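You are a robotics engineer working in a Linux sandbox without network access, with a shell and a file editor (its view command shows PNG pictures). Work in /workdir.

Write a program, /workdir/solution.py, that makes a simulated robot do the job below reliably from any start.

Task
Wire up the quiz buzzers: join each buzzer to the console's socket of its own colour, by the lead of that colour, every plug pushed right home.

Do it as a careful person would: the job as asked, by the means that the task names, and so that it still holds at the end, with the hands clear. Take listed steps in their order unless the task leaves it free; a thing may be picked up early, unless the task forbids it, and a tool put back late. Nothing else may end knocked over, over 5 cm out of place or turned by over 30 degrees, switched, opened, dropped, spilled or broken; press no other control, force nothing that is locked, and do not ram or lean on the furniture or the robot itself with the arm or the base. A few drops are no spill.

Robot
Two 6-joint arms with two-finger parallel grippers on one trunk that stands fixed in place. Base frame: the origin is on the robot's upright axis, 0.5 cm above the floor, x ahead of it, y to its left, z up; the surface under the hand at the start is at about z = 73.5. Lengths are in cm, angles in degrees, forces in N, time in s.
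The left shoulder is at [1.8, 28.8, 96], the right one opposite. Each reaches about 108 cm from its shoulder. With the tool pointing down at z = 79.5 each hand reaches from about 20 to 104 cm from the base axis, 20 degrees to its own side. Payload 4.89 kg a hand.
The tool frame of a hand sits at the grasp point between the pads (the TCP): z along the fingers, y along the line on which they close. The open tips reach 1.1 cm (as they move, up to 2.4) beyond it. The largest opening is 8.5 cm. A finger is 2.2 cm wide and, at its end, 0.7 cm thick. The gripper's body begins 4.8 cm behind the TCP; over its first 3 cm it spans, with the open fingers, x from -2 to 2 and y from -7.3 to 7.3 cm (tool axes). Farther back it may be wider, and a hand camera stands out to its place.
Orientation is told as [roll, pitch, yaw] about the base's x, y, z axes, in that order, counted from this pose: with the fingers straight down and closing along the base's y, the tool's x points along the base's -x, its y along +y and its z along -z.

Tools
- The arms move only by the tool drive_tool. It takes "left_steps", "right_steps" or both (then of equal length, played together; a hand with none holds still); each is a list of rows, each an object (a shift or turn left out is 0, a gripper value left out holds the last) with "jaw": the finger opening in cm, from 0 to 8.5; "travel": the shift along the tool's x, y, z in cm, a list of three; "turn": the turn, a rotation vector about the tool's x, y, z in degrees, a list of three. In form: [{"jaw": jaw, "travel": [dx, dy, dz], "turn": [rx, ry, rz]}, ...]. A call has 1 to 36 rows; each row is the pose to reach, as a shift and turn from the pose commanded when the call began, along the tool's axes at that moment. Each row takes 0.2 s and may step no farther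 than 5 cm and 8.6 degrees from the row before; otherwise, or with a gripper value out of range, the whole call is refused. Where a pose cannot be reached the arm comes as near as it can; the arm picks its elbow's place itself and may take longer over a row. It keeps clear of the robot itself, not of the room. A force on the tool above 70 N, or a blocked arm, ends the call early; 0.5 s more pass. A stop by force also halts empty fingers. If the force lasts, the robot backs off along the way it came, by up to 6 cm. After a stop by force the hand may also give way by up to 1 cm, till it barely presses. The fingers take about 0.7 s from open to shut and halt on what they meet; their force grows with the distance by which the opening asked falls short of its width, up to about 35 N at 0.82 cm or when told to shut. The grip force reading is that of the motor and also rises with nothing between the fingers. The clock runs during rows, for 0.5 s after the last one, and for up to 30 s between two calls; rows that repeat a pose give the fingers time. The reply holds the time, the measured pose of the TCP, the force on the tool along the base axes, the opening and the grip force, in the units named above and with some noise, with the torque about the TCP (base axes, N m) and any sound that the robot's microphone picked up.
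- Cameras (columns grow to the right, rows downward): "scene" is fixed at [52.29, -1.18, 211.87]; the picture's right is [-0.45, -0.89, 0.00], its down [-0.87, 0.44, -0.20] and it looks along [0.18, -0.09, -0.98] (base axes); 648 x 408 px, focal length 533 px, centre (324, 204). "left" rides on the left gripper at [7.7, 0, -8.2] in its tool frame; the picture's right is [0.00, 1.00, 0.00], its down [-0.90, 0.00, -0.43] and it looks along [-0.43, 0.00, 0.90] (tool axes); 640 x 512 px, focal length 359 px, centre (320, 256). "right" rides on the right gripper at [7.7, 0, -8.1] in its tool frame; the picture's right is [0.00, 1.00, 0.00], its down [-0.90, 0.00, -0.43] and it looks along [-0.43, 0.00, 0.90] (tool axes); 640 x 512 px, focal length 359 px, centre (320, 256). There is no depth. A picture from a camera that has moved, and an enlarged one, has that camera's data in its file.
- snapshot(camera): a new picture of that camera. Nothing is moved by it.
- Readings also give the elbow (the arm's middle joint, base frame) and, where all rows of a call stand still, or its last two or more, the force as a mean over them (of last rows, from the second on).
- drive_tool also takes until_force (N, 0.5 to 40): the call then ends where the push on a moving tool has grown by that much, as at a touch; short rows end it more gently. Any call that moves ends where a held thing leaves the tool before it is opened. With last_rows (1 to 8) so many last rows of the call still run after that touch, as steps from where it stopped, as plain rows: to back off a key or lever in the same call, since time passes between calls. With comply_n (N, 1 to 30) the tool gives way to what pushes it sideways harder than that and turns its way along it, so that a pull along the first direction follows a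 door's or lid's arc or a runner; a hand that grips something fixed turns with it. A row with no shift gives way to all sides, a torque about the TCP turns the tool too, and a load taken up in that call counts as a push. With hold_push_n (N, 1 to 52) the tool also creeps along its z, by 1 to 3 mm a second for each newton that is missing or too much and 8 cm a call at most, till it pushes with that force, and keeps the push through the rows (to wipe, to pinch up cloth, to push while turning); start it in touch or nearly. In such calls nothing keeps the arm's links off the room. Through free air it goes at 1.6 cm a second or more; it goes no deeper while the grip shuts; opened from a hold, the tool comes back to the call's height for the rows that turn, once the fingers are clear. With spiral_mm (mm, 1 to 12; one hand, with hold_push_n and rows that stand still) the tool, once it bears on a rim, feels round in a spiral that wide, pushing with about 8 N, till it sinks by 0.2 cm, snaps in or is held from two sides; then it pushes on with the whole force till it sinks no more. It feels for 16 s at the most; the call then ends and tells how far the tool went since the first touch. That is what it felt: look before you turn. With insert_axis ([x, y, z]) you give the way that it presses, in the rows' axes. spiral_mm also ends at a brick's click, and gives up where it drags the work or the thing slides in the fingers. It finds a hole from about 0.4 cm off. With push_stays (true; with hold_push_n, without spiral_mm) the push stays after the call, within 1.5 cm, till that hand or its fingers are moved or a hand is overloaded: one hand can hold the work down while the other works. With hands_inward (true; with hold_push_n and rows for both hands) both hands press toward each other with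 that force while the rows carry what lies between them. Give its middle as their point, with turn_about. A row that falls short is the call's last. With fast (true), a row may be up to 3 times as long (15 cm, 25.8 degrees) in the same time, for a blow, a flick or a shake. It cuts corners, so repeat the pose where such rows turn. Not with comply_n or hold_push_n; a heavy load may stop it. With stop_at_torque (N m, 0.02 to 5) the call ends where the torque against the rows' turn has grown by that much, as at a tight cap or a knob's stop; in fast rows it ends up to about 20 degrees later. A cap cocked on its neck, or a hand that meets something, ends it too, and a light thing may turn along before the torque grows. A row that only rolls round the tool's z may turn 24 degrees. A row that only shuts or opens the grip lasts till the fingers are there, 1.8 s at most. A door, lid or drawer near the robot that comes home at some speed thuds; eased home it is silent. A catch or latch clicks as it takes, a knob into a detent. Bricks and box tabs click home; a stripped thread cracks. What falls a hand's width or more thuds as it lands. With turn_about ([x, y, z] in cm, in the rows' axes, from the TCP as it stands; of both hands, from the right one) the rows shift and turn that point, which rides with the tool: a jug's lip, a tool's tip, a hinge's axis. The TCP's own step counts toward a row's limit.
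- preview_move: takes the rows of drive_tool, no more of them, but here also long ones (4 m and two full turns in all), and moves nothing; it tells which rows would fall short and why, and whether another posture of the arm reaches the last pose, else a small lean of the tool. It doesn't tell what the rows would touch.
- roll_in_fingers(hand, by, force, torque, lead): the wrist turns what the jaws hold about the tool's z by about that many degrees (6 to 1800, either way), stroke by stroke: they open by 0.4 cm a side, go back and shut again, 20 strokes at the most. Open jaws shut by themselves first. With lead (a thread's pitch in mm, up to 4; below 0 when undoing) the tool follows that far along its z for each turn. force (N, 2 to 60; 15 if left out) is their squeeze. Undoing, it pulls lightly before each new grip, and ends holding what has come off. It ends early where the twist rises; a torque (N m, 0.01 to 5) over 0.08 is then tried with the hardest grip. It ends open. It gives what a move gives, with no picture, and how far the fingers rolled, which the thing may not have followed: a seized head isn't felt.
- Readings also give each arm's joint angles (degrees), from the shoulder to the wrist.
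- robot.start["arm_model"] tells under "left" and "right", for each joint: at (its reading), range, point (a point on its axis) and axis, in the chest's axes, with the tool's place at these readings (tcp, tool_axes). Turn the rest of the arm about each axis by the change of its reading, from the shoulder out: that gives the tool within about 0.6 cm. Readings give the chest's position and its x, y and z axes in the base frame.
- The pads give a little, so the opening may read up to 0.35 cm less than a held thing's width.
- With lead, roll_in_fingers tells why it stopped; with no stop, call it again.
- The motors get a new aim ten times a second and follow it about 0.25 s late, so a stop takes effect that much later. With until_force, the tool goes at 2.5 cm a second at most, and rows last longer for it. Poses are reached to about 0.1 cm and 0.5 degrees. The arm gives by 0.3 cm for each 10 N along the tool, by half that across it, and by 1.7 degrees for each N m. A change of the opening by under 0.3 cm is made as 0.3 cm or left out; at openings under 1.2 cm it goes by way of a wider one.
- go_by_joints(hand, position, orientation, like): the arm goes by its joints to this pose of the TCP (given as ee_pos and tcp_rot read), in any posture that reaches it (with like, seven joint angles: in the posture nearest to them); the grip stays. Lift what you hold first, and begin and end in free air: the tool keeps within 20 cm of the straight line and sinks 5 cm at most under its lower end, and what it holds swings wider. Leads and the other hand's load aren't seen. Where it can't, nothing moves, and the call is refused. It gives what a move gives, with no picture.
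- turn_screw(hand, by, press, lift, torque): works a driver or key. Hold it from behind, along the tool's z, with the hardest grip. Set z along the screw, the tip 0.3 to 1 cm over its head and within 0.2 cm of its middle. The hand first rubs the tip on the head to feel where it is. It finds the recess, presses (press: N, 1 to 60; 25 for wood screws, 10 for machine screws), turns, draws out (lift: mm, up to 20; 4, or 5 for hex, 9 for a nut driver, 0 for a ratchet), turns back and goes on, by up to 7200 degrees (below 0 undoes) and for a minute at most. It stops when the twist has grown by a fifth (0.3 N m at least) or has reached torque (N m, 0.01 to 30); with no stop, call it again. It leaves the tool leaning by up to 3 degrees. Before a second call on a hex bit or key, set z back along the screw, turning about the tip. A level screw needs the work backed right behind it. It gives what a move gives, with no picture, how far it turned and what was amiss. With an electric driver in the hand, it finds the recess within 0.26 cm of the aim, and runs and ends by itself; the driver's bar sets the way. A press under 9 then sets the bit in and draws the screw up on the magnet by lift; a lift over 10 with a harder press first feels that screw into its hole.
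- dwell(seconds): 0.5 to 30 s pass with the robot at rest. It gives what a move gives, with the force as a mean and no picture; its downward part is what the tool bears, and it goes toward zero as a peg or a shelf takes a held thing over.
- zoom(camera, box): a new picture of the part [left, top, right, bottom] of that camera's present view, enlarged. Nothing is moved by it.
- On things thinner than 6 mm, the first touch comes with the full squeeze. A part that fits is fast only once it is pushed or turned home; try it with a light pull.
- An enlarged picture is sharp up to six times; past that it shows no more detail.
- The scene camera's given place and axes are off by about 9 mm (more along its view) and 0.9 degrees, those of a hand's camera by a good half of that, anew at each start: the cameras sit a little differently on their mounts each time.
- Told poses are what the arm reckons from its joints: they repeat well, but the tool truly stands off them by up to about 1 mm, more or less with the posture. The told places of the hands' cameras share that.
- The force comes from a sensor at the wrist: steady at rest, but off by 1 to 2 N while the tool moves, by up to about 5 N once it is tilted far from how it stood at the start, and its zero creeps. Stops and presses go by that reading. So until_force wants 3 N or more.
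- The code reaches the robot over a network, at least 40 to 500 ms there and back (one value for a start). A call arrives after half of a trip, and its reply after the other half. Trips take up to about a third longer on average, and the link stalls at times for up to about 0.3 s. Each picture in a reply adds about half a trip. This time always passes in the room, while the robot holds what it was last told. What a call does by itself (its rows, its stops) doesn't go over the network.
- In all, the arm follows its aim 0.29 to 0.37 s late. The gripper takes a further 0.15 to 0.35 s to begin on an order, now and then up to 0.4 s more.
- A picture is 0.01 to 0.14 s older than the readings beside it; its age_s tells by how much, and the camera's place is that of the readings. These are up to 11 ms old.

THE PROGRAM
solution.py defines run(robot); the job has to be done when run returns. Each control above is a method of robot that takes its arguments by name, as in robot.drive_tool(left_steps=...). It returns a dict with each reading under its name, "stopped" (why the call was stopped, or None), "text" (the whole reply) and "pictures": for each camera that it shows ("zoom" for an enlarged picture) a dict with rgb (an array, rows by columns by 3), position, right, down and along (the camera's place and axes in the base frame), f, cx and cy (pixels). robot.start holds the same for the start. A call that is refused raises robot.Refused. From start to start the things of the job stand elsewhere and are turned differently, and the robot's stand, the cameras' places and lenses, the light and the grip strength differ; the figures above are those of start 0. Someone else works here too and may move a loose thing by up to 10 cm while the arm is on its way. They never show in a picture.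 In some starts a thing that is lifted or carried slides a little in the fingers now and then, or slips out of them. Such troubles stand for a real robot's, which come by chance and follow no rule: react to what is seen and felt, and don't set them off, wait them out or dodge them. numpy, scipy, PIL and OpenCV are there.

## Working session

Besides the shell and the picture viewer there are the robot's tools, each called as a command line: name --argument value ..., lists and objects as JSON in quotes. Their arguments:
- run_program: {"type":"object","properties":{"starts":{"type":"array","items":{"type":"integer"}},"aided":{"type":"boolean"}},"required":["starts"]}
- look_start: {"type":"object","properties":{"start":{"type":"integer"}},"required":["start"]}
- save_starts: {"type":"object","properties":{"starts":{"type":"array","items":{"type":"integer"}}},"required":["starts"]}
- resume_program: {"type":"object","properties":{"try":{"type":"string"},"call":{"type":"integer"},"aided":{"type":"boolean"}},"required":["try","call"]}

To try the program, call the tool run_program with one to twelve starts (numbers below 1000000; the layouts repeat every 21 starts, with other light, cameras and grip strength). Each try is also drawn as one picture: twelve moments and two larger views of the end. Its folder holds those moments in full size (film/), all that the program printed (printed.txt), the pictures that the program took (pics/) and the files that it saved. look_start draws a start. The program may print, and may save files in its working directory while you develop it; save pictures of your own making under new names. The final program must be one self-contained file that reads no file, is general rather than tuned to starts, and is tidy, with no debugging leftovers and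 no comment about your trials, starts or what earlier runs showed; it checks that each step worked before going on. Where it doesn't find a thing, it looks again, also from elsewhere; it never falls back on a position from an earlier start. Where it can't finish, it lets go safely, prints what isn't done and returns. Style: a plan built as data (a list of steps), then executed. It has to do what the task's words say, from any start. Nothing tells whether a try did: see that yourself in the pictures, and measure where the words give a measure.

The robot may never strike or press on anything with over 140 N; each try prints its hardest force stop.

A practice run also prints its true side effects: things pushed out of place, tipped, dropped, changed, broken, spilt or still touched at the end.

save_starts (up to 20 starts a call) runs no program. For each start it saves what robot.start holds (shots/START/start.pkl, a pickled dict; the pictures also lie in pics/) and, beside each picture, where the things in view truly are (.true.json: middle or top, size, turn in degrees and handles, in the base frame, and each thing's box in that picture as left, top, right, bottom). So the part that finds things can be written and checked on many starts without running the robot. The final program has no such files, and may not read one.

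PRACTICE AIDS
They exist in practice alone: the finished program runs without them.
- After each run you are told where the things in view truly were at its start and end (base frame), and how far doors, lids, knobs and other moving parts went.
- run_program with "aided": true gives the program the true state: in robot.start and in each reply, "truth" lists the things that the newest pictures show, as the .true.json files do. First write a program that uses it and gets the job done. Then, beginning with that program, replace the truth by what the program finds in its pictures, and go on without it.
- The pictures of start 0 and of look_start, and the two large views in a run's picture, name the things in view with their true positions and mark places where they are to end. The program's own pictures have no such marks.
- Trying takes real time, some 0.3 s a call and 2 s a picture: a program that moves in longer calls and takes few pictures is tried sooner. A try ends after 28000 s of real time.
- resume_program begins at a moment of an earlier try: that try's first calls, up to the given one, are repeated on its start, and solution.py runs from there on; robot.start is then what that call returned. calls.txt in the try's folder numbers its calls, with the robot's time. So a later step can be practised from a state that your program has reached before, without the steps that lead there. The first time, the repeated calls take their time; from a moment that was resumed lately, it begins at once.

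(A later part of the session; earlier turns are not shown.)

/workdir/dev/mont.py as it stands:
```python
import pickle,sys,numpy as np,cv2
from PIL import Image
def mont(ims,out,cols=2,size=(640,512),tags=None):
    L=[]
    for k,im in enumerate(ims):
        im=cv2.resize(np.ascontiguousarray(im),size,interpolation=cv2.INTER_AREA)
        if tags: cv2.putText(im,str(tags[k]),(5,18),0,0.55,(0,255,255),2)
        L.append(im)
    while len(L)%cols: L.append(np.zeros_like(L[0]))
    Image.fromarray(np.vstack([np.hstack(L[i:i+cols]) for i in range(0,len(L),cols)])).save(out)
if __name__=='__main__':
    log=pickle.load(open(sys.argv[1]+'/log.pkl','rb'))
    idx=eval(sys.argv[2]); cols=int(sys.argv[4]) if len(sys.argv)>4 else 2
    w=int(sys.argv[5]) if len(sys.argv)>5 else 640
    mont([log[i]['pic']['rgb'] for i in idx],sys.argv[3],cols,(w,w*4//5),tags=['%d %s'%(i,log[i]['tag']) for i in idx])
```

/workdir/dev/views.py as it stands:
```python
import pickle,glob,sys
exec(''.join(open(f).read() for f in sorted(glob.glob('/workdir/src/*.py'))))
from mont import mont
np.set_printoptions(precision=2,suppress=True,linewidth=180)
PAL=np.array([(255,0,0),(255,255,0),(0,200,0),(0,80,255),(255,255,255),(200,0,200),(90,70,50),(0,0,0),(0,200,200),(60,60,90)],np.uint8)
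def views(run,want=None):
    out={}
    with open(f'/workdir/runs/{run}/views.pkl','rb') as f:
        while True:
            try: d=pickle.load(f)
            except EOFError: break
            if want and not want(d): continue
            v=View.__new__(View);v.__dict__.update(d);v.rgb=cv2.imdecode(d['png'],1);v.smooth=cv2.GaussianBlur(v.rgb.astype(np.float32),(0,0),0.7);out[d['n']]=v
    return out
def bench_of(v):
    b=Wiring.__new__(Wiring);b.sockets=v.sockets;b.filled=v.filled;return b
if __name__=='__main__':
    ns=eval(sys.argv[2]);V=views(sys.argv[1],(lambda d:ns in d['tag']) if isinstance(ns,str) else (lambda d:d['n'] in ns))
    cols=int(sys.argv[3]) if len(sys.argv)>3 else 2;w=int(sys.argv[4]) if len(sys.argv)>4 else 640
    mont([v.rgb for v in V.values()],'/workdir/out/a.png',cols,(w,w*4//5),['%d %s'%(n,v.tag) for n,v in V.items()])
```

run_program --starts '[0,1,7,4]' --aided true

```text
start 0: the program ran to its end; ended at 1043 s after 409 calls; force stops 4, the hardest at 109 N; side effects: none; picture: runs/009_start0/film.png
truly, at the start (base frame, cm): red lead middle [69.7, -0.8, 73.8]; red jack plug middle [82.1, -0.7, 74.2], turned -98.0 degrees; red jack plug middle [81.6, -4.3, 74.2], turned -98.0 degrees; yellow lead middle [69.8, -7.4, 73.8]; yellow jack plug middle [82.1, -8.9, 74.2], turned -105.0 degrees; yellow jack plug middle [81.1, -12.3, 74.2], turned -105.0 degrees; green lead middle [73.3, 6.3, 73.8]; green jack plug middle [85.7, 5.5, 74.2], turned -102.0 degrees; green jack plug middle [85.0, 2.0, 74.2], turned -102.0 degrees; blue lead middle [74.7, -30.0, 73.9]; blue jack plug middle [86.8, -33.1, 74.2], turned -120.0 degrees; blue jack plug middle [85.0, -36.2, 74.2], turned -120.0 degrees; white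 lead middle [70.3, -15.0, 73.8]; white jack plug middle [82.7, -16.1, 74.2], turned -103.0 degrees; white jack plug middle [81.8, -19.6, 74.2], turned -103.0 degrees; purple lead middle [64.7, -27.1, 73.8]
truly, at the end (base frame, cm): red lead middle [80.4, 11.4, 76.1]; red jack plug middle [86.8, 25.1, 76.7], turned -102.0 degrees; red jack plug middle [90.9, -3.5, 76.7], turned -102.0 degrees; yellow lead middle [79.8, 3.7, 76.3]; yellow jack plug middle [85.4, 18.5, 76.7], turned -102.0 degrees; yellow jack plug middle [88.9, -12.9, 76.7], turned -102.0 degrees; green lead middle [79.5, 4.1, 75.7]; green jack plug middle [89.9, -8.2, 76.7], turned -102.0 degrees; green jack plug middle [84.0, 11.8, 76.7], turned -102.0 degrees; blue lead middle [71.4, -24.7, 75.0]; blue jack plug middle [87.9, -17.6, 76.7], turned -102.0 degrees; blue jack plug middle [73.3, -38.2, 76.7], turned -102.0 degrees; white lead middle [72.0, -30.0, 77.4]; white jack plug middle [71.8, -44.8, 76.7], turned -103.0 degrees; white jack plug middle [86.9, -22.3, 76.7], turned -102.0 degrees; purple lead middle [71.2, -37.1, 76.1]
.3 0.3 0. ] w 2.19  stops so far: 4, the hardest at 109 N
[397 1008/2024]    look take<fetch_and_insert
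[397 1008/2024]    refit [-0.    0.    0.04  0.22  0.05] 0.60
[398 1011/2031]     r 12 {'until': 4} [-13.96 -10.78   2.86] [ -0.1 -17.8  27.2] F [0.1 0.1 1.5] w 2.19  stops so far: 4, the hardest at 109 N
[399 1013/2038]     r 1  [-13.87 -10.82   3.08] [ -0.4 -18.3  27.1] F [-0.3 -2.4  7.6] w 1.49  stops so far: 4, the hardest at 109 N
[400 1015/2049]     r 8 {'until': 7} [-16.16 -11.97   3.2 ] [ -0.2 -18.1  27.2] F [ 0.3 -0.4 -0.3] w 1.43 stopped in row 8 (right hand): FORCE stops so far: 4, the hardest at 109 N
[401 1025/2078]     r 18 {'until': 7} [-6.55 -2.35  5.47] [ -0.1 -18.3   0.2] F [0.5 0.  0.1] w 1.43  stops so far: 4, the hardest at 109 N
[402 1025/2079]    look aim<g
[402 1025/2079]    refit [ 0.15 -0.02  0.12  0.62  1.28] 0.64
[402 1025/2079]    refit [ 0.91 -0.03  0.15  0.76  1.26] 0.64
[402 1025/2079]    refit [-0.62 -0.03  0.1   0.53  1.28] 0.64
[402 1025/2079]    refit [ 0.11 -0.02 -0.34  0.79  1.28] 0.64
[402 1025/2079]    refit [ 0.42 -0.07  0.13  5.25 -0.19] 0.55
[402 1025/2079]    refit [-0.15 -0.04  0.22 -8.52  1.31] 0.57
[402 1025/2079]    aim ('console', 'blue') [ 0.   -0.   -0.01] [-5.51 -2.38  3.25  0.84  1.4 ] bite 1.20
[403 1027/2082]     r 3 {'until': 7} [-5.91 -2.36  5.42] [  0.  -19.2  -1.4] F [-0.4  0.5 -0.5] w 1.43  stops so far: 4, the hardest at 109 N
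[404 1034/2099]     r 10 {'hold_': 40, 'spira': 4} [-1.59 -2.34  5.33] [-0.7 -9.  -0.2] F [-3.5  0.2  2.6] w 1.4 stopped in row 10 (right hand): it sank and bears again, or is held from two sides; the commanded pose is now the measured one the right tool went since the first touch: [2.49, -0.55, -0.05] heard: snap stops so far: 4, the hardest at 109 N
[405 1036/2100]     r 1  [-1.61 -2.36  5.21] [-0.7 -9.1 -0.2] F [0.1 0.2 0.1] w 2.19  stops so far: 4, the hardest at 109 N
[406 1038/2101]     r 2  [-2.83 -2.2  13.16] [-0.7 -9.1 -0.2] F [ 0.2  0.1 -0.1] w 2.19  stops so far: 4, the hardest at 109 N
[407 1039/2103]     r 1  [-3.38 -2.23 15.48] [ -0.1 -14.8  -0. ] F [-0.2  0.1 -0.6] w 8.53  stops so far: 4, the hardest at 109 N
[408 1039/2104]    look view_from<inspect
[408 1039/2104]    refit [-0.    0.02  0.01 -0.34  1.03] 0.57
[408 1039/2104]    plug_gap blue [ 0.  -2.4  3.2] -0.09910056078922702
[409 1043/2106]     r 11  [-33.76 -28.26  32.31] [ 0.2 -0.3 12.1] F [ 0.1  0.5 -0.2] w 8.53  stops so far: 4, the hardest at 109 N
All twelve plugs are home.
[409 1043/2106] end

start 1: the program ran to its end; ended at 807 s after 360 calls; force stops 0; side effects: none; picture: runs/009_start1/film.png
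truly, at the start (base frame, cm): red lead middle [63.2, 35.0, 73.6]; red jack plug middle [74.7, 39.4, 74.0], turned -78.0 degrees; red jack plug middle [75.5, 35.9, 74.0], turned -78.0 degrees; yellow lead middle [66.4, 28.4, 73.6]; yellow jack plug middle [78.0, 32.7, 74.0], turned -78.0 degrees; yellow jack plug middle [78.8, 29.2, 74.0], turned -78.0 degrees; green lead middle [57.1, 42.8, 73.6]; green jack plug middle [69.1, 45.8, 74.0], turned -84.0 degrees; green jack plug middle [69.5, 42.3, 74.0], turned -84.0 degrees; blue lead middle [73.1, 9.1, 73.6]; blue jack plug middle [85.4, 11.2, 74.0], turned -89.0 degrees; blue jack plug middle [85.4, 7.6, 74.0], turned -89.0 degrees; white lead middle [68.1, 21.7, 73.6]; white jack plug middle [79.6, 26.2, 74.0], turned -77.0 degrees; white jack plug middle [80.4, 22.7, 74.0], turned -77.0 degrees; purple lead middle [64.6, 13.7, 73.6]
truly, at the end (base frame, cm): red lead middle [67.8, 49.6, 76.1]; red jack plug middle [67.9, 64.6, 76.5], turned -77.0 degrees; red jack plug middle [83.6, 40.3, 76.5], turned -78.0 degrees; yellow lead middle [70.5, 42.3, 76.2]; yellow jack plug middle [69.4, 58.0, 76.5], turned -77.0 degrees; yellow jack plug middle [85.7, 30.9, 76.5], turned -77.0 degrees; green lead middle [68.2, 39.2, 74.9]; green jack plug middle [70.9, 51.4, 76.5], turned -77.0 degrees; green jack plug middle [84.7, 35.6, 76.5], turned -78.0 degrees; blue lead middle [76.6, 13.2, 75.3]; blue jack plug middle [82.1, 1.4, 76.5], turned -78.0 degrees; blue jack plug middle [86.8, 26.2, 76.5], turned -77.0 degrees; white lead middle [76.3, 7.8, 76.5]; white jack plug middle [87.8, 21.6, 76.5], turned -77.0 degrees; white jack plug middle [83.6, -5.2, 76.5], turned -77.0 degrees; purple lead middle [78.2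, 2.4, 76.6]
'console', 'blue') left [-23.38 -11.12   0.7   -0.    90.19] behind 0.0 tc 0.0 (True, -0.3, 18, 0, 2.2, 0) cost 0.3
[345 764/1462]     l 4  [-16.47 -10.96  13.21] [-0.1  0.   0. ] F [-0.  -0.2  0.3] w 8.51 
[346 764/1463]    look view_from<choose_grasp
[346 764/1463]    best_grasp ('console', 'blue') left [-23.33 -11.09   0.7   -0.    90.29] behind 0.0 tc 0.0 (True, -0.3, 18, 0, 2.2, 0) cost 0.4
[347 769/1466]     l 16  [-23.36 -13.63   7.51] [  0.1 -18.1  90.1] F [-0.2  0.3  0.2] w 2.16 
[348 769/1467]    look take<fetch_and_insert
[348 769/1467]    refit [ 0.03 -0.03  0.03 -0.13  0.29] 0.62
[349 772/1470]     l 10 {'until': 4} [-23.32 -11.96   2.78] [  0.  -18.1  90.5] F [-0.3  0.4 -0.6] w 2.16 
[350 774/1472]     l 1  [-23.31 -11.96   2.79] [  0.  -18.1  90.5] F [-0.4  0.6 -0.4] w 1.43 
[351 776/1478]     l 8 {'until': 7} [-23.24 -15.49   3.26] [  0.  -18.1  90.5] F [-0.4  0.8 -1. ] w 1.43 
[352 789/1519]     l 24 {'until': 7} [-6.65 -2.41  5.29] [ -0.  -17.8   0.1] F [-0.9  0.2 -0.9] w 1.43 
[353 789/1520]    look aim<g
[353 789/1520]    refit [ 0.1   0.04 -0.02 -0.29  0.6 ] 0.62
[353 789/1520]    refit [0.77 0.05 0.07 0.06 0.51] 0.62
[353 789/1520]    refit [-0.56  0.05 -0.1  -0.9   0.47] 0.62
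[353 789/1520]    refit [ 0.33  0.03 -0.4  -7.97  0.07] 0.55
[353 789/1520]    refit [ 0.42  0.04 -0.04  3.69  0.02] 0.55
[353 789/1520]    refit [  0.07   0.04   0.01 -12.24   0.58] 0.62
[353 789/1521]    aim ('console', 'blue') [0.   0.01 0.02] [-5.66 -2.36  3.21 -0.12  0.74] bite 1.65
[354 791/1524]     l 3 {'until': 7} [-5.82 -2.41  5.23] [ -0.  -17.7  -0.9] F [-1.5 -0.6 -1.9] w 1.43 
[355 799/1544]     l 10 {'hold_': 40, 'spira': 4} [-1.34 -2.44  5.28] [ 0.7 -8.1 -0.5] F [-4.4  0.1  2. ] w 1.43 stopped in row 10 (left hand): it sank and bears again, or is held from two sides; the commanded pose is now the measured one the left tool went since the first touch: [2.71, 0.57, 0.04] heard: snap
[356 800/1546]     l 1  [-1.34 -2.44  5.16] [ 0.7 -8.1 -0.5] F [-1.   0.  -0.8] w 2.2 
[357 801/1547]     l 2  [-2.4  -2.5  13.07] [ 0.7 -8.2 -0.5] F [-0.8  0.2 -1. ] w 2.2 
[358 803/1549]     l 1  [-1.41 -2.27 14.86] [ -0.1 -14.9   0.2] F [-0.6  0.1 -1.3] w 8.47 
[359 803/1550]    look view_from<inspect
[359 803/1550]    refit [-0.03  0.03  0.01 -0.22  1.4 ] 0.58
[359 803/1550]    plug_gap blue [ 0.  -2.4  3.2] -0.07491312167123398
[360 807/1553]     l 11  [-33.96  15.27  32.63] [  0.1  -0.2 -13.2] F [ 0.   0.2 -1.3] w 8.47 
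All twelve plugs are home.
[360 807/1553] end

start 7: the program ran to its end; ended at 1360 s after 553 calls; force stops 0; side effects: none; picture: runs/009_start7/film.png
truly, at the start (base frame, cm): red lead middle [71.8, -1.5, 73.6]; red jack plug middle [84.2, -2.3, 74.0], turned -102.0 degrees; red jack plug middle [83.4, -5.8, 74.0], turned -102.0 degrees; yellow lead middle [67.3, -6.5, 73.6]; yellow jack plug middle [79.5, -8.5, 74.0], turned -108.0 degrees; yellow jack plug middle [78.4, -12.0, 74.0], turned -108.0 degrees; green lead middle [71.1, 5.7, 73.6]; green jack plug middle [83.5, 4.8, 74.0], turned -103.0 degrees; green jack plug middle [82.7, 1.3, 74.0], turned -103.0 degrees; blue lead middle [63.3, -28.4, 73.6]; blue jack plug middle [75.7, -29.4, 74.0], turned -103.0 degrees; blue jack plug middle [74.9, -32.9, 74.0], turned -103.0 degrees; white lead middle [66.1, -14.3, 73.6]; white jack plug middle [78.4, -15.7, 74.0], turned -105.0 degrees; white jack plug middle [77.5, -19.1, 74.0], turned -105.0 degrees; purple lead middle [64.4, -21.7, 73.6]
truly, at the end (base frame, cm): red lead middle [78.7, 10.9, 76.2]; red jack plug middle [84.8, 24.7, 76.5], turned -101.0 degrees; red jack plug middle [89.2, -3.9, 76.5], turned -102.0 degrees; yellow lead middle [77.9, 3.4, 76.1]; yellow jack plug middle [83.4, 18.1, 76.5], turned -101.0 degrees; yellow jack plug middle [87.3, -13.3, 76.5], turned -102.0 degrees; green lead middle [74.7, 1.3, 74.9]; green jack plug middle [82.1, 11.4, 76.5], turned -101.0 degrees; green jack plug middle [88.3, -8.6, 76.5], turned -102.0 degrees; blue lead middle [79.1, -31.2, 78.7]; blue jack plug middle [73.6, -22.0, 74.9], turned -112.0 degrees; blue jack plug middle [72.0, -38.8, 76.5], turned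 79.0 degrees; white lead middle [69.5, -31.3, 75.1]; white jack plug middle [85.3, -22.7, 76.5], turned -101.0 degrees; white jack plug middle [70.6, -45.4, 76.5], turned 80.0 degrees; purple lead middle [69.0, -37.0, 75.0]
e, 0, 0, 0, 1.7, 0) cost 11.0
[535 1325/2301]     r 4  [  2.94 -22.05  14.2 ] [ 0.1  0.2 -0.4] F [-0.4  0.5 -0.2] w 8.51 
[536 1325/2302]    look view_from<choose_grasp
[536 1325/2302]    best_grasp ('console', 'blue') right [ -1.46 -18.74   0.21  -0.    13.63] behind 6.0 tc 6.1 (False, 0, 0, 0, 1.7, 0) cost 15.8
[537 1329/2306]     r 4  [ -1.38 -18.86   7.35] [-0.3 -0.2 13.5] F [-1.4  0.6  0.4] w 1.72 
[538 1332/2313]     r 12 {'until': 4} [ -1.51 -18.71   2.43] [ 0.1  0.  14. ] F [-1.5  0.6  1.6] w 1.72 stopped in row 12 (right hand): FORCE
[539 1334/2316]     r 1  [ -1.51 -18.71   2.43] [ 0.1  0.  14. ] F [-1.2  0.6  1. ] w 0.0 
[540 1336/2320]     r 1  [ -1.51 -18.71   2.44] [ 0.1  0.  14. ] F [-1.5  0.6  1. ] w 1.29 
[541 1338/2323]     r 3  [ -1.51 -18.75  10.44] [ 0.1  0.  14. ] F [-0.9  0.6  0.4] w 1.29 
connect console blue - the fingers did not close on the lead
[541 1338/2323] === connect ('console', 'blue')
[542 1340/2325]     r 6  [-12.07 -15.11  26.24] [-0.1  0.  -0.1] F [-0.9  0.5  0.4] w 8.48 
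[543 1340/2326]    look view_from<choose_grasp
[543 1340/2326]    best_grasp ('console', 'blue') right [-11.05  -8.83   0.7   -0.   175.44] behind 0.0 tc 0.0 (False, 0.5, 10, 0, 1.9, 180) cost 8.8
[544 1343/2328]     r 4  [-5.04 -8.89 14.13] [ 0.1  0.1 -0.1] F [-1.   0.2  0.2] w 8.48 
[545 1343/2329]    look view_from<choose_grasp
[545 1343/2329]    best_grasp ('console', 'blue') right [  1.57 -21.97   0.21  -0.    11.08] behind 6.0 tc 5.8 (False, 0, 0, 0, 1.7, 0) cost 11.0
[546 1345/2331]     r 4  [  3.06 -22.13  14.21] [ 0.3  0.1 -0.1] F [-1.   0.6  0.8] w 8.48 
[547 1345/2332]    look view_from<choose_grasp
[547 1345/2332]    best_grasp ('console', 'blue') right [ -0.47 -18.23   0.21  -0.    20.92] behind 6.0 tc 6.0 (False, 0, 8, 0, 1.7, 0) cost 16.6
[548 1348/2335]     r 6  [ -1.45 -18.62   7.37] [-0.3 -8.  21. ] F [-1.1  0.3  1.4] w 1.68 
[549 1351/2341]     r 10 {'until': 4} [ -0.75 -18.36   2.57] [-0.2 -8.  21. ] F [-0.5  0.6  1.2] w 1.68 stopped in row 10 (right hand): FORCE
[550 1353/2343]     r 1  [ -0.75 -18.36   2.56] [-0.3 -8.  21. ] F [-0.7  0.7  1.4] w 0.0 
[551 1355/2347]     r 1  [ -0.75 -18.37   2.57] [ 0.2 -7.8 20.9] F [-0.9  0.6  1.3] w 1.29 
[552 1356/2350]     r 3  [ -1.83 -18.79  10.49] [ 0.2 -7.9 20.9] F [-0.7  0.3 -0.1] w 1.29 
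connect console blue - the fingers did not close on the lead
[553 1360/2352]     r 11  [-32.46 -27.22  32.58] [ 0.  -0.5 11.1] F [-1.1  0.9 -0.1] w 1.29 
Not home: blue console plug
[553 1360/2352] end

start 4: the program ran to its end; ended at 955 s after 426 calls; force stops 0; side effects: none; picture: runs/009_start4/film.png
truly, at the start (base frame, cm): red lead middle [67.1, -14.6, 74.5]; red jack plug middle [79.5, -14.7, 74.9], turned -99.0 degrees; red jack plug middle [78.9, -18.3, 74.9], turned -99.0 degrees; yellow lead middle [66.5, -20.8, 74.5]; yellow jack plug middle [78.8, -22.1, 74.9], turned -105.0 degrees; yellow jack plug middle [77.9, -25.6, 74.9], turned -105.0 degrees; green lead middle [71.0, -6.9, 74.5]; green jack plug middle [83.3, -8.5, 74.9], turned -106.0 degrees; green jack plug middle [82.3, -11.9, 74.9], turned -106.0 degrees; blue lead middle [73.2, -48.9, 78.2]; blue jack plug middle [84.2, -49.9, 74.9], turned -106.0 degrees; blue jack plug middle [83.2, -53.4, 74.9], turned -106.0 degrees; white lead middle [64.3, -27.2, 74.5]; white jack plug middle [76.6, -29.0, 74.9], turned -107.0 degrees; white jack plug middle [75.6, -32.4, 74.9], turned -107.0 degrees; purple lead middle [59.4, -36.8, 74.5]
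truly, at the end (base frame, cm): red lead middle [77.6, -3.3, 77.3]; red jack plug middle [84.4, 11.3, 77.4], turned -104.0 degrees; red jack plug middle [87.2, -17.5, 77.4], turned -105.0 degrees; yellow lead middle [76.5, -9.7, 76.9]; yellow jack plug middle [82.7, 4.7, 77.4], turned -104.0 degrees; yellow jack plug middle [84.8, -26.8, 77.4], turned -105.0 degrees; green lead middle [73.4, -11.7, 76.5]; green jack plug middle [85.0, -21.9, 77.5], turned -103.0 degrees; green jack plug middle [81.0, -1.8, 77.4], turned -104.0 degrees; blue lead middle [66.8, -39.1, 76.8]; blue jack plug middle [83.6, -31.4, 77.4], turned -105.0 degrees; blue jack plug middle [68.0, -51.4, 77.4], turned -105.0 degrees; white lead middle [66.0, -42.6, 77.1]; white jack plug middle [82.4, -36.1, 77.4], turned -105.0 degrees; white jack plug middle [66.3, -57.9, 77.4], turned -105.0 degrees; purple lead middle [65.0, -49.2, 77.1]
gap yellow [-10.01  32.41   3.2 ] -0.060695410576933284
[410 932/1733] === connect ('console', 'yellow')
[411 935/1736]     l 12  [-50.07  54.52  31.46] [-0.1 -0.6 14.4] F [ 0.6 -0.2  0.6] w 8.51 
[412 938/1738]     r 10  [-2.44  2.24 14.92] [ -0.4 -14.7   0.3] F [-0.5 -1.  -0.6] w 8.51 
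[413 938/1739]    look view_from<inspect
[413 938/1739]    refit [ 0.03 -0.02  0.   -0.08 -1.82] 0.60
[413 938/1739]    plug_gap yellow [0.  2.4 3.2] -0.03245640478234235
[413 938/1739] === connect ('buzzer', 'blue')
[414 941/1741]     r 8  [-12.66 -25.6   14.9 ] [  0.1 -15.3  -0.1] F [-0.2 -1.3 -0.3] w 8.51 
[415 941/1742]    look view_from<inspect
[415 941/1742]    refit [-0.02 -0.   -0.    0.02  0.04] 0.52
[415 941/1742]    plug_gap blue [-10.02 -25.62   3.2 ] 0.020670114930091188
[415 941/1742] === connect ('buzzer', 'purple')
[416 943/1743]     r 4  [-12.6  -39.28  14.94] [  0.3 -14.9  -0.2] F [-1.  -0.6 -0.9] w 8.51 
[417 943/1744]    look view_from<inspect
[417 943/1744]    refit [-0.05  0.05 -0.   -0.08 -0.23] 0.51
[417 943/1744]    plug_gap purple [-10.02 -39.24   3.2 ] -0.046878091484694906
[417 943/1744] === connect ('console', 'purple')
[418 946/1746]     r 8  [ -2.36 -12.03  14.94] [ -0.6 -14.8  -0.1] F [-0.8 -1.2 -0.6] w 8.51 
[419 946/1747]    look view_from<inspect
[419 946/1747]    refit [0.   0.   0.   0.07 0.38] 0.46
[419 946/1747]    plug_gap purple [  0.  -12.    3.2] -0.004421859373714421
[419 946/1747] === connect ('buzzer', 'white')
[420 948/1748]     r 6  [-12.51 -32.52  14.94] [  0.5 -15.4  -0.2] F [-0.5 -1.  -0.6] w 8.51 
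[421 948/1749]    look view_from<inspect
[421 948/1749]    refit [ 0.06  0.06  0.   -0.17  0.35] 0.57
[421 948/1749]    plug_gap white [-10.02 -32.43   3.2 ] -0.06459335179792625
[421 948/1749] === connect ('console', 'white')
[422 950/1751]     r 7  [-2.52 -7.13 14.86] [ -0.1 -14.7   0.1] F [-0.8 -1.3 -0.2] w 8.51 
[423 950/1752]    look view_from<inspect
[423 950/1752]    refit [-0.06 -0.03  0.   -0.12 -0.04] 0.53
[423 950/1752]    plug_gap white [ 0.  -7.2  3.2] -0.03941667111862368
[423 950/1752] === connect ('console', 'blue')
[424 952/1753]     r 2  [-2.39 -2.41 15.08] [ -0.2 -15.2  -0.2] F [-0.3 -1.   0.1] w 8.51 
[425 952/1753]    look view_from<inspect
[425 952/1754]    refit [ 0.03  0.01  0.   -0.18  0.93] 0.59
[425 952/1754]    plug_gap blue [ 0.  -2.4  3.2] -0.031432895462972565
[426 955/1756]     r 10  [-31.9  -15.35  31.82] [ 0.2 -0.1 14.7] F [-0.4 -0.3 -0.4] w 8.51 
Not home: green console plug
[426 955/1756] end
```

```bash
cd /workdir; for s in 0 1 7 4; do echo "--- $s"; grep -E "=== connect|^connect" runs/009_start$s/printed.txt | sed -e "s/=== connect //" -e "s/[',()]//g" | awk '{printf "%s; ", $0} END{print ""}' | cut -c1-2600; done; grep -n "hardest" runs/009_start0/printed.txt | awk -F'stops so far' '!s[$2]++' | cut -c1-420
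```

```text
--- 0
[24 36/34] buzzer green; [40 75/101] buzzer red; [56 121/182] console red; [74 168/267] console green; connect console green - the plug has slid in the fingers; [87 201/345] console green; [104 240/423] buzzer yellow; [121 291/506] console yellow; [138 336/585] buzzer blue; [165 406/713] buzzer purple; connect buzzer purple - the plug is not home; [186 478/852] buzzer purple; [208 525/924] console purple; [225 578/1031] buzzer white; connect buzzer white - the plug is not home; [250 674/1310] buzzer white; connect buzzer white - the plug is no longer where it was; [263 691/1329] buzzer white; connect buzzer white - the lead was caught on its way; [281 748/1496] buzzer white; [307 813/1630] console white; [324 860/1756] console blue; connect console blue - the lead was caught on its way; [335 881/1807] console blue; connect console blue - the right arm was stopped on its way; [336 883/1811] console blue; connect console blue - the right arm was stopped on its way; [337 885/1816] console blue; connect console blue - the right arm was stopped on its way; [338 886/1820] buzzer green; connect buzzer green - the right arm was stopped on its way; [339 888/1825] buzzer green; [342 894/1831] buzzer red; [344 896/1833] console red; [347 903/1839] console green; [349 905/1841] buzzer yellow; [352 912/1846] console yellow; [355 919/1851] buzzer blue; [357 922/1854] buzzer purple; [359 924/1856] console purple; [361 927/1858] buzzer white; [363 930/1861] console white; [378 972/1920] console blue; connect console blue - the lead was caught on its way; [391 1001/2016] console blue; 
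--- 1
[24 36/34] buzzer green; [42 77/99] buzzer red; [59 127/198] console red; [86 190/330] console green; [103 231/406] buzzer yellow; [120 277/502] console yellow; [137 323/601] buzzer blue; connect buzzer blue - the plug has slid in the fingers; [154 360/654] buzzer blue; [175 399/709] buzzer purple; [194 445/794] console purple; [212 489/879] buzzer white; [236 562/1033] console white; [253 603/1107] console blue; connect console blue - the lead was caught on its way; [266 632/1208] console blue; connect console blue - the lead was caught on its way; [279 656/1270] console blue; connect console blue - the lead was caught on its way; [292 678/1336] console blue; connect console blue - something is in the way of the fingers; [306 699/1379] buzzer green; [308 702/1383] buzzer red; [310 704/1385] console red; [312 707/1387] console green; [314 709/1389] buzzer yellow; [316 712/1392] console yellow; [318 714/1395] buzzer blue; [321 721/1401] buzzer purple; [323 723/1403] console purple; [326 730/1409] buzzer white; [329 736/1414] console white; [332 743/1421] console blue; connect console blue - the fingers did not close on the lead; [342 759/1456] console blue; 
--- 7
[24 40/38] buzzer green; [40 81/98] buzzer red; [56 127/183] console red; connect console red - the plug has slid in the fingers; [73 169/257] console red; [89 205/321] console green; [105 245/387] buzzer yellow; [122 298/479] console yellow; [139 344/555] buzzer blue; connect buzzer blue - the lead was caught on its way; [157 400/655] buzzer blue; connect buzzer blue - the plug is not home; [184 472/783] buzzer blue; connect buzzer blue - the lead was caught on its way; [208 534/887] buzzer blue; [230 578/956] buzzer purple; connect buzzer purple - the plug is not home; [251 650/1104] buzzer purple; connect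 buzzer purple - the fingers did not close on the lead; [270 686/1151] buzzer purple; connect buzzer purple - the fingers did not close on the lead; [280 709/1185] buzzer purple; [308 783/1312] console purple; [336 859/1524] buzzer white; connect buzzer white - the plug is not home; [361 950/1729] buzzer white; connect buzzer white - the plug is not home; [388 1020/1831] buzzer white; [402 1050/1864] console white; [433 1137/2077] console blue; connect console blue - the fingers did not close on the lead; [446 1161/2110] console blue; connect console blue - the fingers did not close on the lead; [459 1185/2141] console blue; connect console blue - the fingers did not close on the lead; [470 1206/2169] console blue; connect console blue - the fingers did not close on the lead; [483 1227/2198] buzzer green; [486 1234/2204] buzzer red; [488 1237/2207] console red; [491 1246/2215] console green; [493 1249/2218] buzzer yellow; [496 1257/2225] console yellow; [499 1265/2233] buzzer blue; [501 1269/2237] buzzer purple; [503 1272/2240] console purple; [505 1276/2244] buzzer white; [507 1280/2248] console white; [509 1284/2252] console blue; connect console blue - no plug was found that can be taken; [517 1295/2264] console blue; connect console blue - the fingers did not close on the lead; [530 1316/2293] console blue; connect console blue - the fingers did not close on the lead; [541 1338/2323] console blue; connect console blue - the fingers did not close on the lead; 
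--- 4
[30 40/39] buzzer green; [46 76/99] buzzer red; [62 117/177] console red; [79 157/250] console green; connect console green - the lead was caught on its way; [95 192/306] console green; connect console green - the lead was caught on its way; [111 227/361] console green; connect console green - the lead was caught on its way; [127 260/414] console green; connect console green - the fingers did not close on the lead; [143 294/471] buzzer yellow; [160 344/562] console yellow; [177 384/628] buzzer blue; [193 425/696] buzzer purple; connect buzzer purple - the plug has slid in the fingers; [210 482/827] buzzer purple; [232 527/902] console purple; connect console purple - the plug has slid in the fingers; [248 559/980] console purple; [264 594/1051] buzzer white; [284 659/1231] console white; [300 693/1303] console blue; [316 732/1415] buzzer green; [319 738/1421] buzzer red; [321 741/1423] console red; [324 749/1431] console green; connect console green - something is in the way of the fingers; [340 778/1474] console green; connect console green - the fingers did not close on the lead; [358 811/1524] console green; connect console green - the fingers did not close on the lead; [371 838/1563] console green; connect console green - the plug is not home; [407 926/1728] buzzer yellow; [410 932/1733] console yellow; [413 938/1739] buzzer blue; [415 941/1742] buzzer purple; [417 943/1744] console purple; [419 946/1747] buzzer white; [421 948/1749] console white; [423 950/1752] console blue; 
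574:[336 883/1811]     r 5  [-14.99 -16.66  14.37] [-5.8 -2.   3.5] F [ 17.4 -18.8 -27.1] w 6.67 stopped in row 4 (right hand): the force on the tool passed its limit at 101 N (the readings are from after the stop); the commanded pose is now the measured one stops so far: 1, the hardest at 101 N
577:[337 885/1816]     r 4  [-13.91 -17.48  15.63] [-7.4 -1.8  1.6] F [ 12.  -14.8 -27.8] w 6.59 stopped in row 3 (right hand): the force on the tool passed its limit at 105 N (the readings are from after the stop); the commanded pose is now the measured one stops so far: 2, the hardest at 105 N
580:[338 886/1820]     r 3  [-13.22 -17.92  16.5 ] [-9.5 -1.9  0.3] F [ 11.5 -11.3 -28.2] w 6.16 stopped in row 3 (right hand): the force on the tool passed its limit at 109 N (the readings are from after the stop); the commanded pose is now the measured one stops so far: 3, the hardest at 109 N
583:[339 888/1825]     r 7  [-14.22 -18.24  15.99] [-7.9 -3.5 -1. ] F [ 20.8   8.7 -25.9] w 5.64 stopped in row 3 (right hand): the force on the tool passed its limit at 92 N (the readings are from after the stop); the commanded pose is now the measured one stops so far: 4, the hardest at 109 N
```

```bash
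cd /workdir && cat > dev/log.sh <<'EOF'
#!/bin/bash
# log.sh RUN from to
f=/workdir/runs/$1/log.txt; [ -f $f ] || f=/workdir/runs/$1/printed.txt
awk -v a=$2 -v b=$3 '/^\[/{n=substr($1,2)+0} n>=a&&n<=b' $f | grep -v -E "refit" | sed -E -e 's/^\[([0-9]+) [0-9]+\/[0-9]+\] +/\1 /' -e 's/ +/ /g' -e 's/\[ /[/g' -e 's/stops so far.*//' -e 's/; the commanded pose is now the measured one//' -e 's/\((left|right) hand\)//' -e 's/it sank and bears again, or is held from two sides/SANK/' -e 's/the (left|right) tool went since the first touch/went/' -e "s/'//g" -e 's/view_from<//' -e 's/<fetch_and_insert//'| cut -c1-${4:-230}
EOF
chmod +x dev/log.sh; dev/log.sh 009_start0 324 340; cd dev; python3 - <<'EOF'
from views import *
V=views('009_start0',lambda d:'choose' in d['tag'] and d['camera'][2,3]>31)
print(list(V))
mont([v.rgb[:400] for v in V.values()],'/workdir/out/a.png',4,(480,300),list(V))
EOF
```

```text
324 look inspect
324 plug_gap white [0. -7.2 3.2] 0.013515310195067576
324 === connect (console, blue)
325 r 5 [-13.06 -14.93 26.47] [0.3 0.1 0.3] F [-0.2 0.1 -0.1] w 8.53 
326 look choose_grasp
326 best_grasp (console, blue) right [-10.06 -17.67 0.7 -0. 13.5 ] behind 0.0 tc 0.4 (True, 0.15, 18, 0, 2.2, 0) cost 7.5
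327 r 4 [-4.97 -17.6 14.29] [-0.3 0.4 0.3] F [0.1 -0.3 0.3] w 8.53 
328 look choose_grasp
328 best_grasp (console, blue) right [-13.83 -18.49 0.21 -0. 13.43] behind 6.0 tc 7.4 (False, 0, 0, 0, 1.7, 0) cost 12.3
329 r 5 [-13.79 -18.42 7.34] [-0.1 -0.2 13.1] F [0.1 0.1 0.3] w 1.67 
330 r 11 {until: 4} [-13.85 -18.51 2.41] [-0.1 -0.2 13.6] F [-0.2 0.3 0.8] w 1.65 stopped in row 11 : FORCE
331 r 1 [-13.85 -18.51 2.41] [-0.1 -0.2 13.6] F [-0.1 0.5 0.6] w 0.32 
332 r 16 {until: 7} [-17.39 -14.01 5.34] [-0.1 0.1 7.3] F [1.9 -4. -1.5] w 0.32 stopped in row 9 : FORCE
connect console blue - the lead was caught on its way
333 r 5 {until: 4} [-17.36 -13.96 3.17] [-0.1 0.1 7.4] F [0.4 -2.6 0. ] w 0.32 
334 r 1 [-17.36 -13.97 3.15] [-0.1 0.1 7.4] F [1.5 -3.5 0.2] w 1.24 
335 r 3 [-16.6 -14.31 10.2 ] [-0.8 -0.3 6.5] F [32.9 -6.7 -24.2] w 1.27 
335 === connect (console, blue)
336 r 5 [-14.99 -16.66 14.37] [-5.8 -2. 3.5] F [17.4 -18.8 -27.1] w 6.67 stopped in row 4 : the force on the tool passed its limit at 101 N (the readings are from after the stop) 
connect console blue - the right arm was stopped on its way
336 === connect (console, blue)
337 r 4 [-13.91 -17.48 15.63] [-7.4 -1.8 1.6] F [12. -14.8 -27.8] w 6.59 stopped in row 3 : the force on the tool passed its limit at 105 N (the readings are from after the stop) 
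connect console blue - the right arm was stopped on its way
337 === connect (console, blue)
338 r 3 [-13.22 -17.92 16.5 ] [-9.5 -1.9 0.3] F [11.5 -11.3 -28.2] w 6.16 stopped in row 3 : the force on the tool passed its limit at 109 N (the readings are from after the stop) 
connect console blue - the right arm was stopped on its way
338 === connect (buzzer, green)
339 r 7 [-14.22 -18.24 15.99] [-7.9 -3.5 -1. ] F [20.8 8.7 -25.9] w 5.64 stopped in row 3 : the force on the tool passed its limit at 92 N (the readings are from after the stop) 
connect buzzer green - the right arm was stopped on its way
339 === connect (buzzer, green)
340 r 7 [-33.43 -29.19 33.47] [1.2 0.7 13.7] F [0.4 -0.1 0. ] w 5.64 
[26, 42, 59, 76, 89, 107, 124, 140, 151, 167, 194, 210, 227, 258, 265, 289, 309, 326, 380, 393]
```

View /workdir/out/a.png

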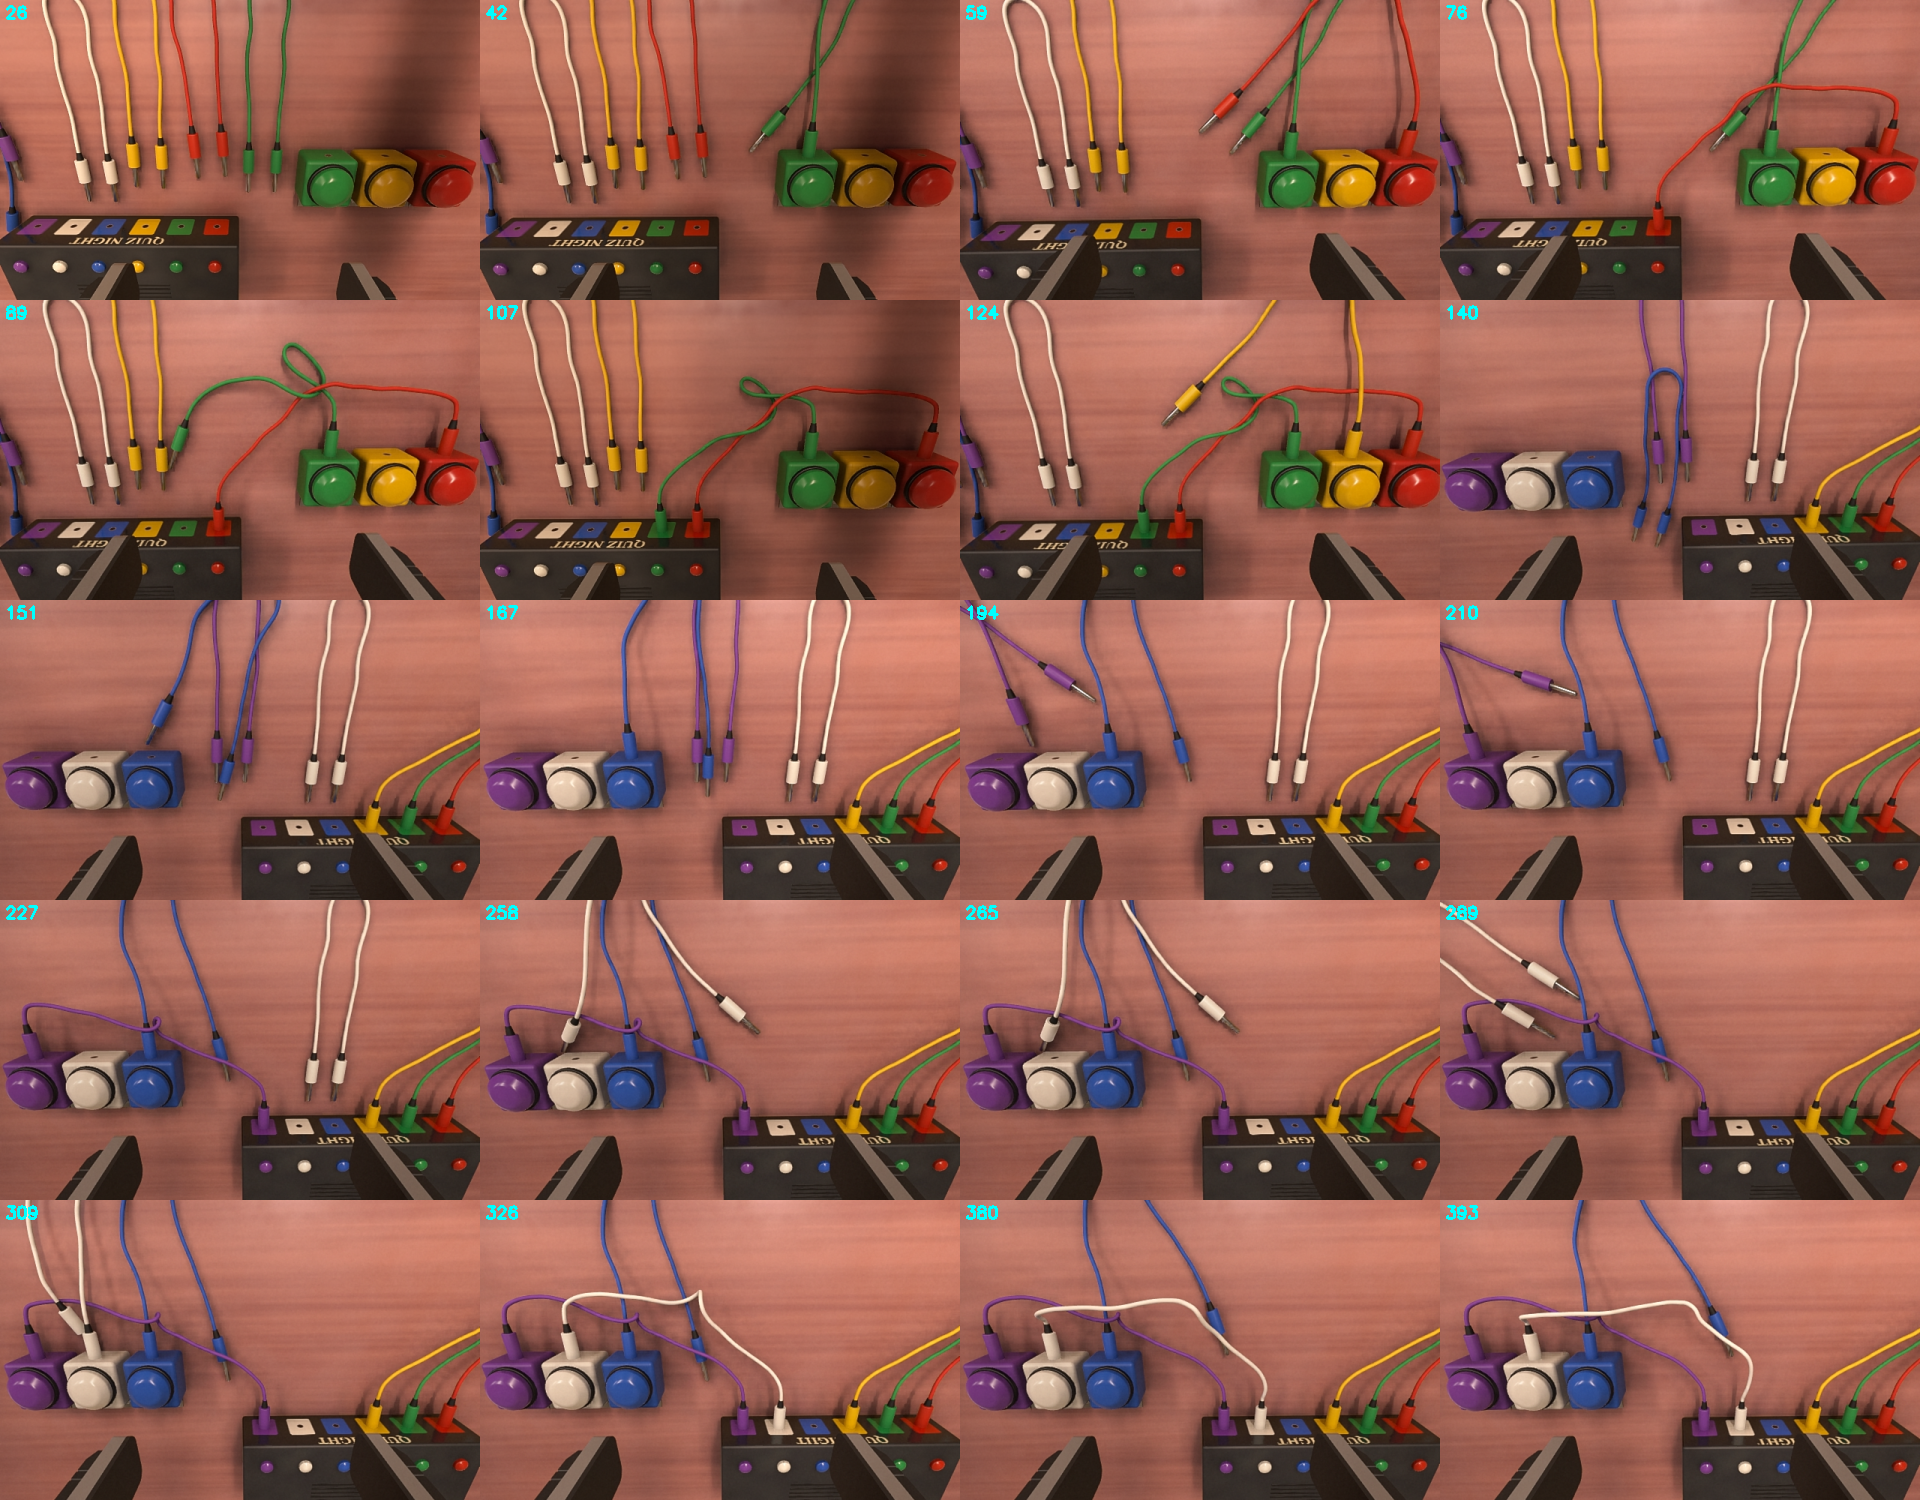

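```bash
cd /workdir/dev; cat > seq.py <<'EOF'
from views import *
lo,hi=(int(sys.argv[2]),int(sys.argv[3])) if len(sys.argv)>3 else (0,9999)
V=views(sys.argv[1],lambda d:lo<=d['n']<=hi and ('choose' in d['tag'] or 'overview' in d['tag']) and d['camera'][2,3]>31)
print(list(V))
mont([v.rgb[:360] for v in V.values()][:25],'/workdir/out/%s.png'%(sys.argv[4] if len(sys.argv)>4 else 'a'),5,(384,216),list(V))
EOF
python3 seq.py 009_start7 0 470 a; python3 seq.py 009_start4 0 470 b;  python3 seq.py 009_start1 0 470 c
```

```text
[26, 42, 59, 75, 91, 108, 125, 141, 165, 192, 216, 232, 259, 272, 282, 294, 310, 320, 338, 369, 404, 408, 418, 435, 448, 461]
[32, 48, 65, 81, 97, 113, 129, 146, 163, 179, 195, 218, 234, 250, 266, 286, 302, 326, 331, 342, 347, 360, 373, 387]
[27, 44, 61, 71, 88, 105, 122, 140, 156, 177, 197, 215, 239, 255, 268, 281, 294, 334, 344]
```

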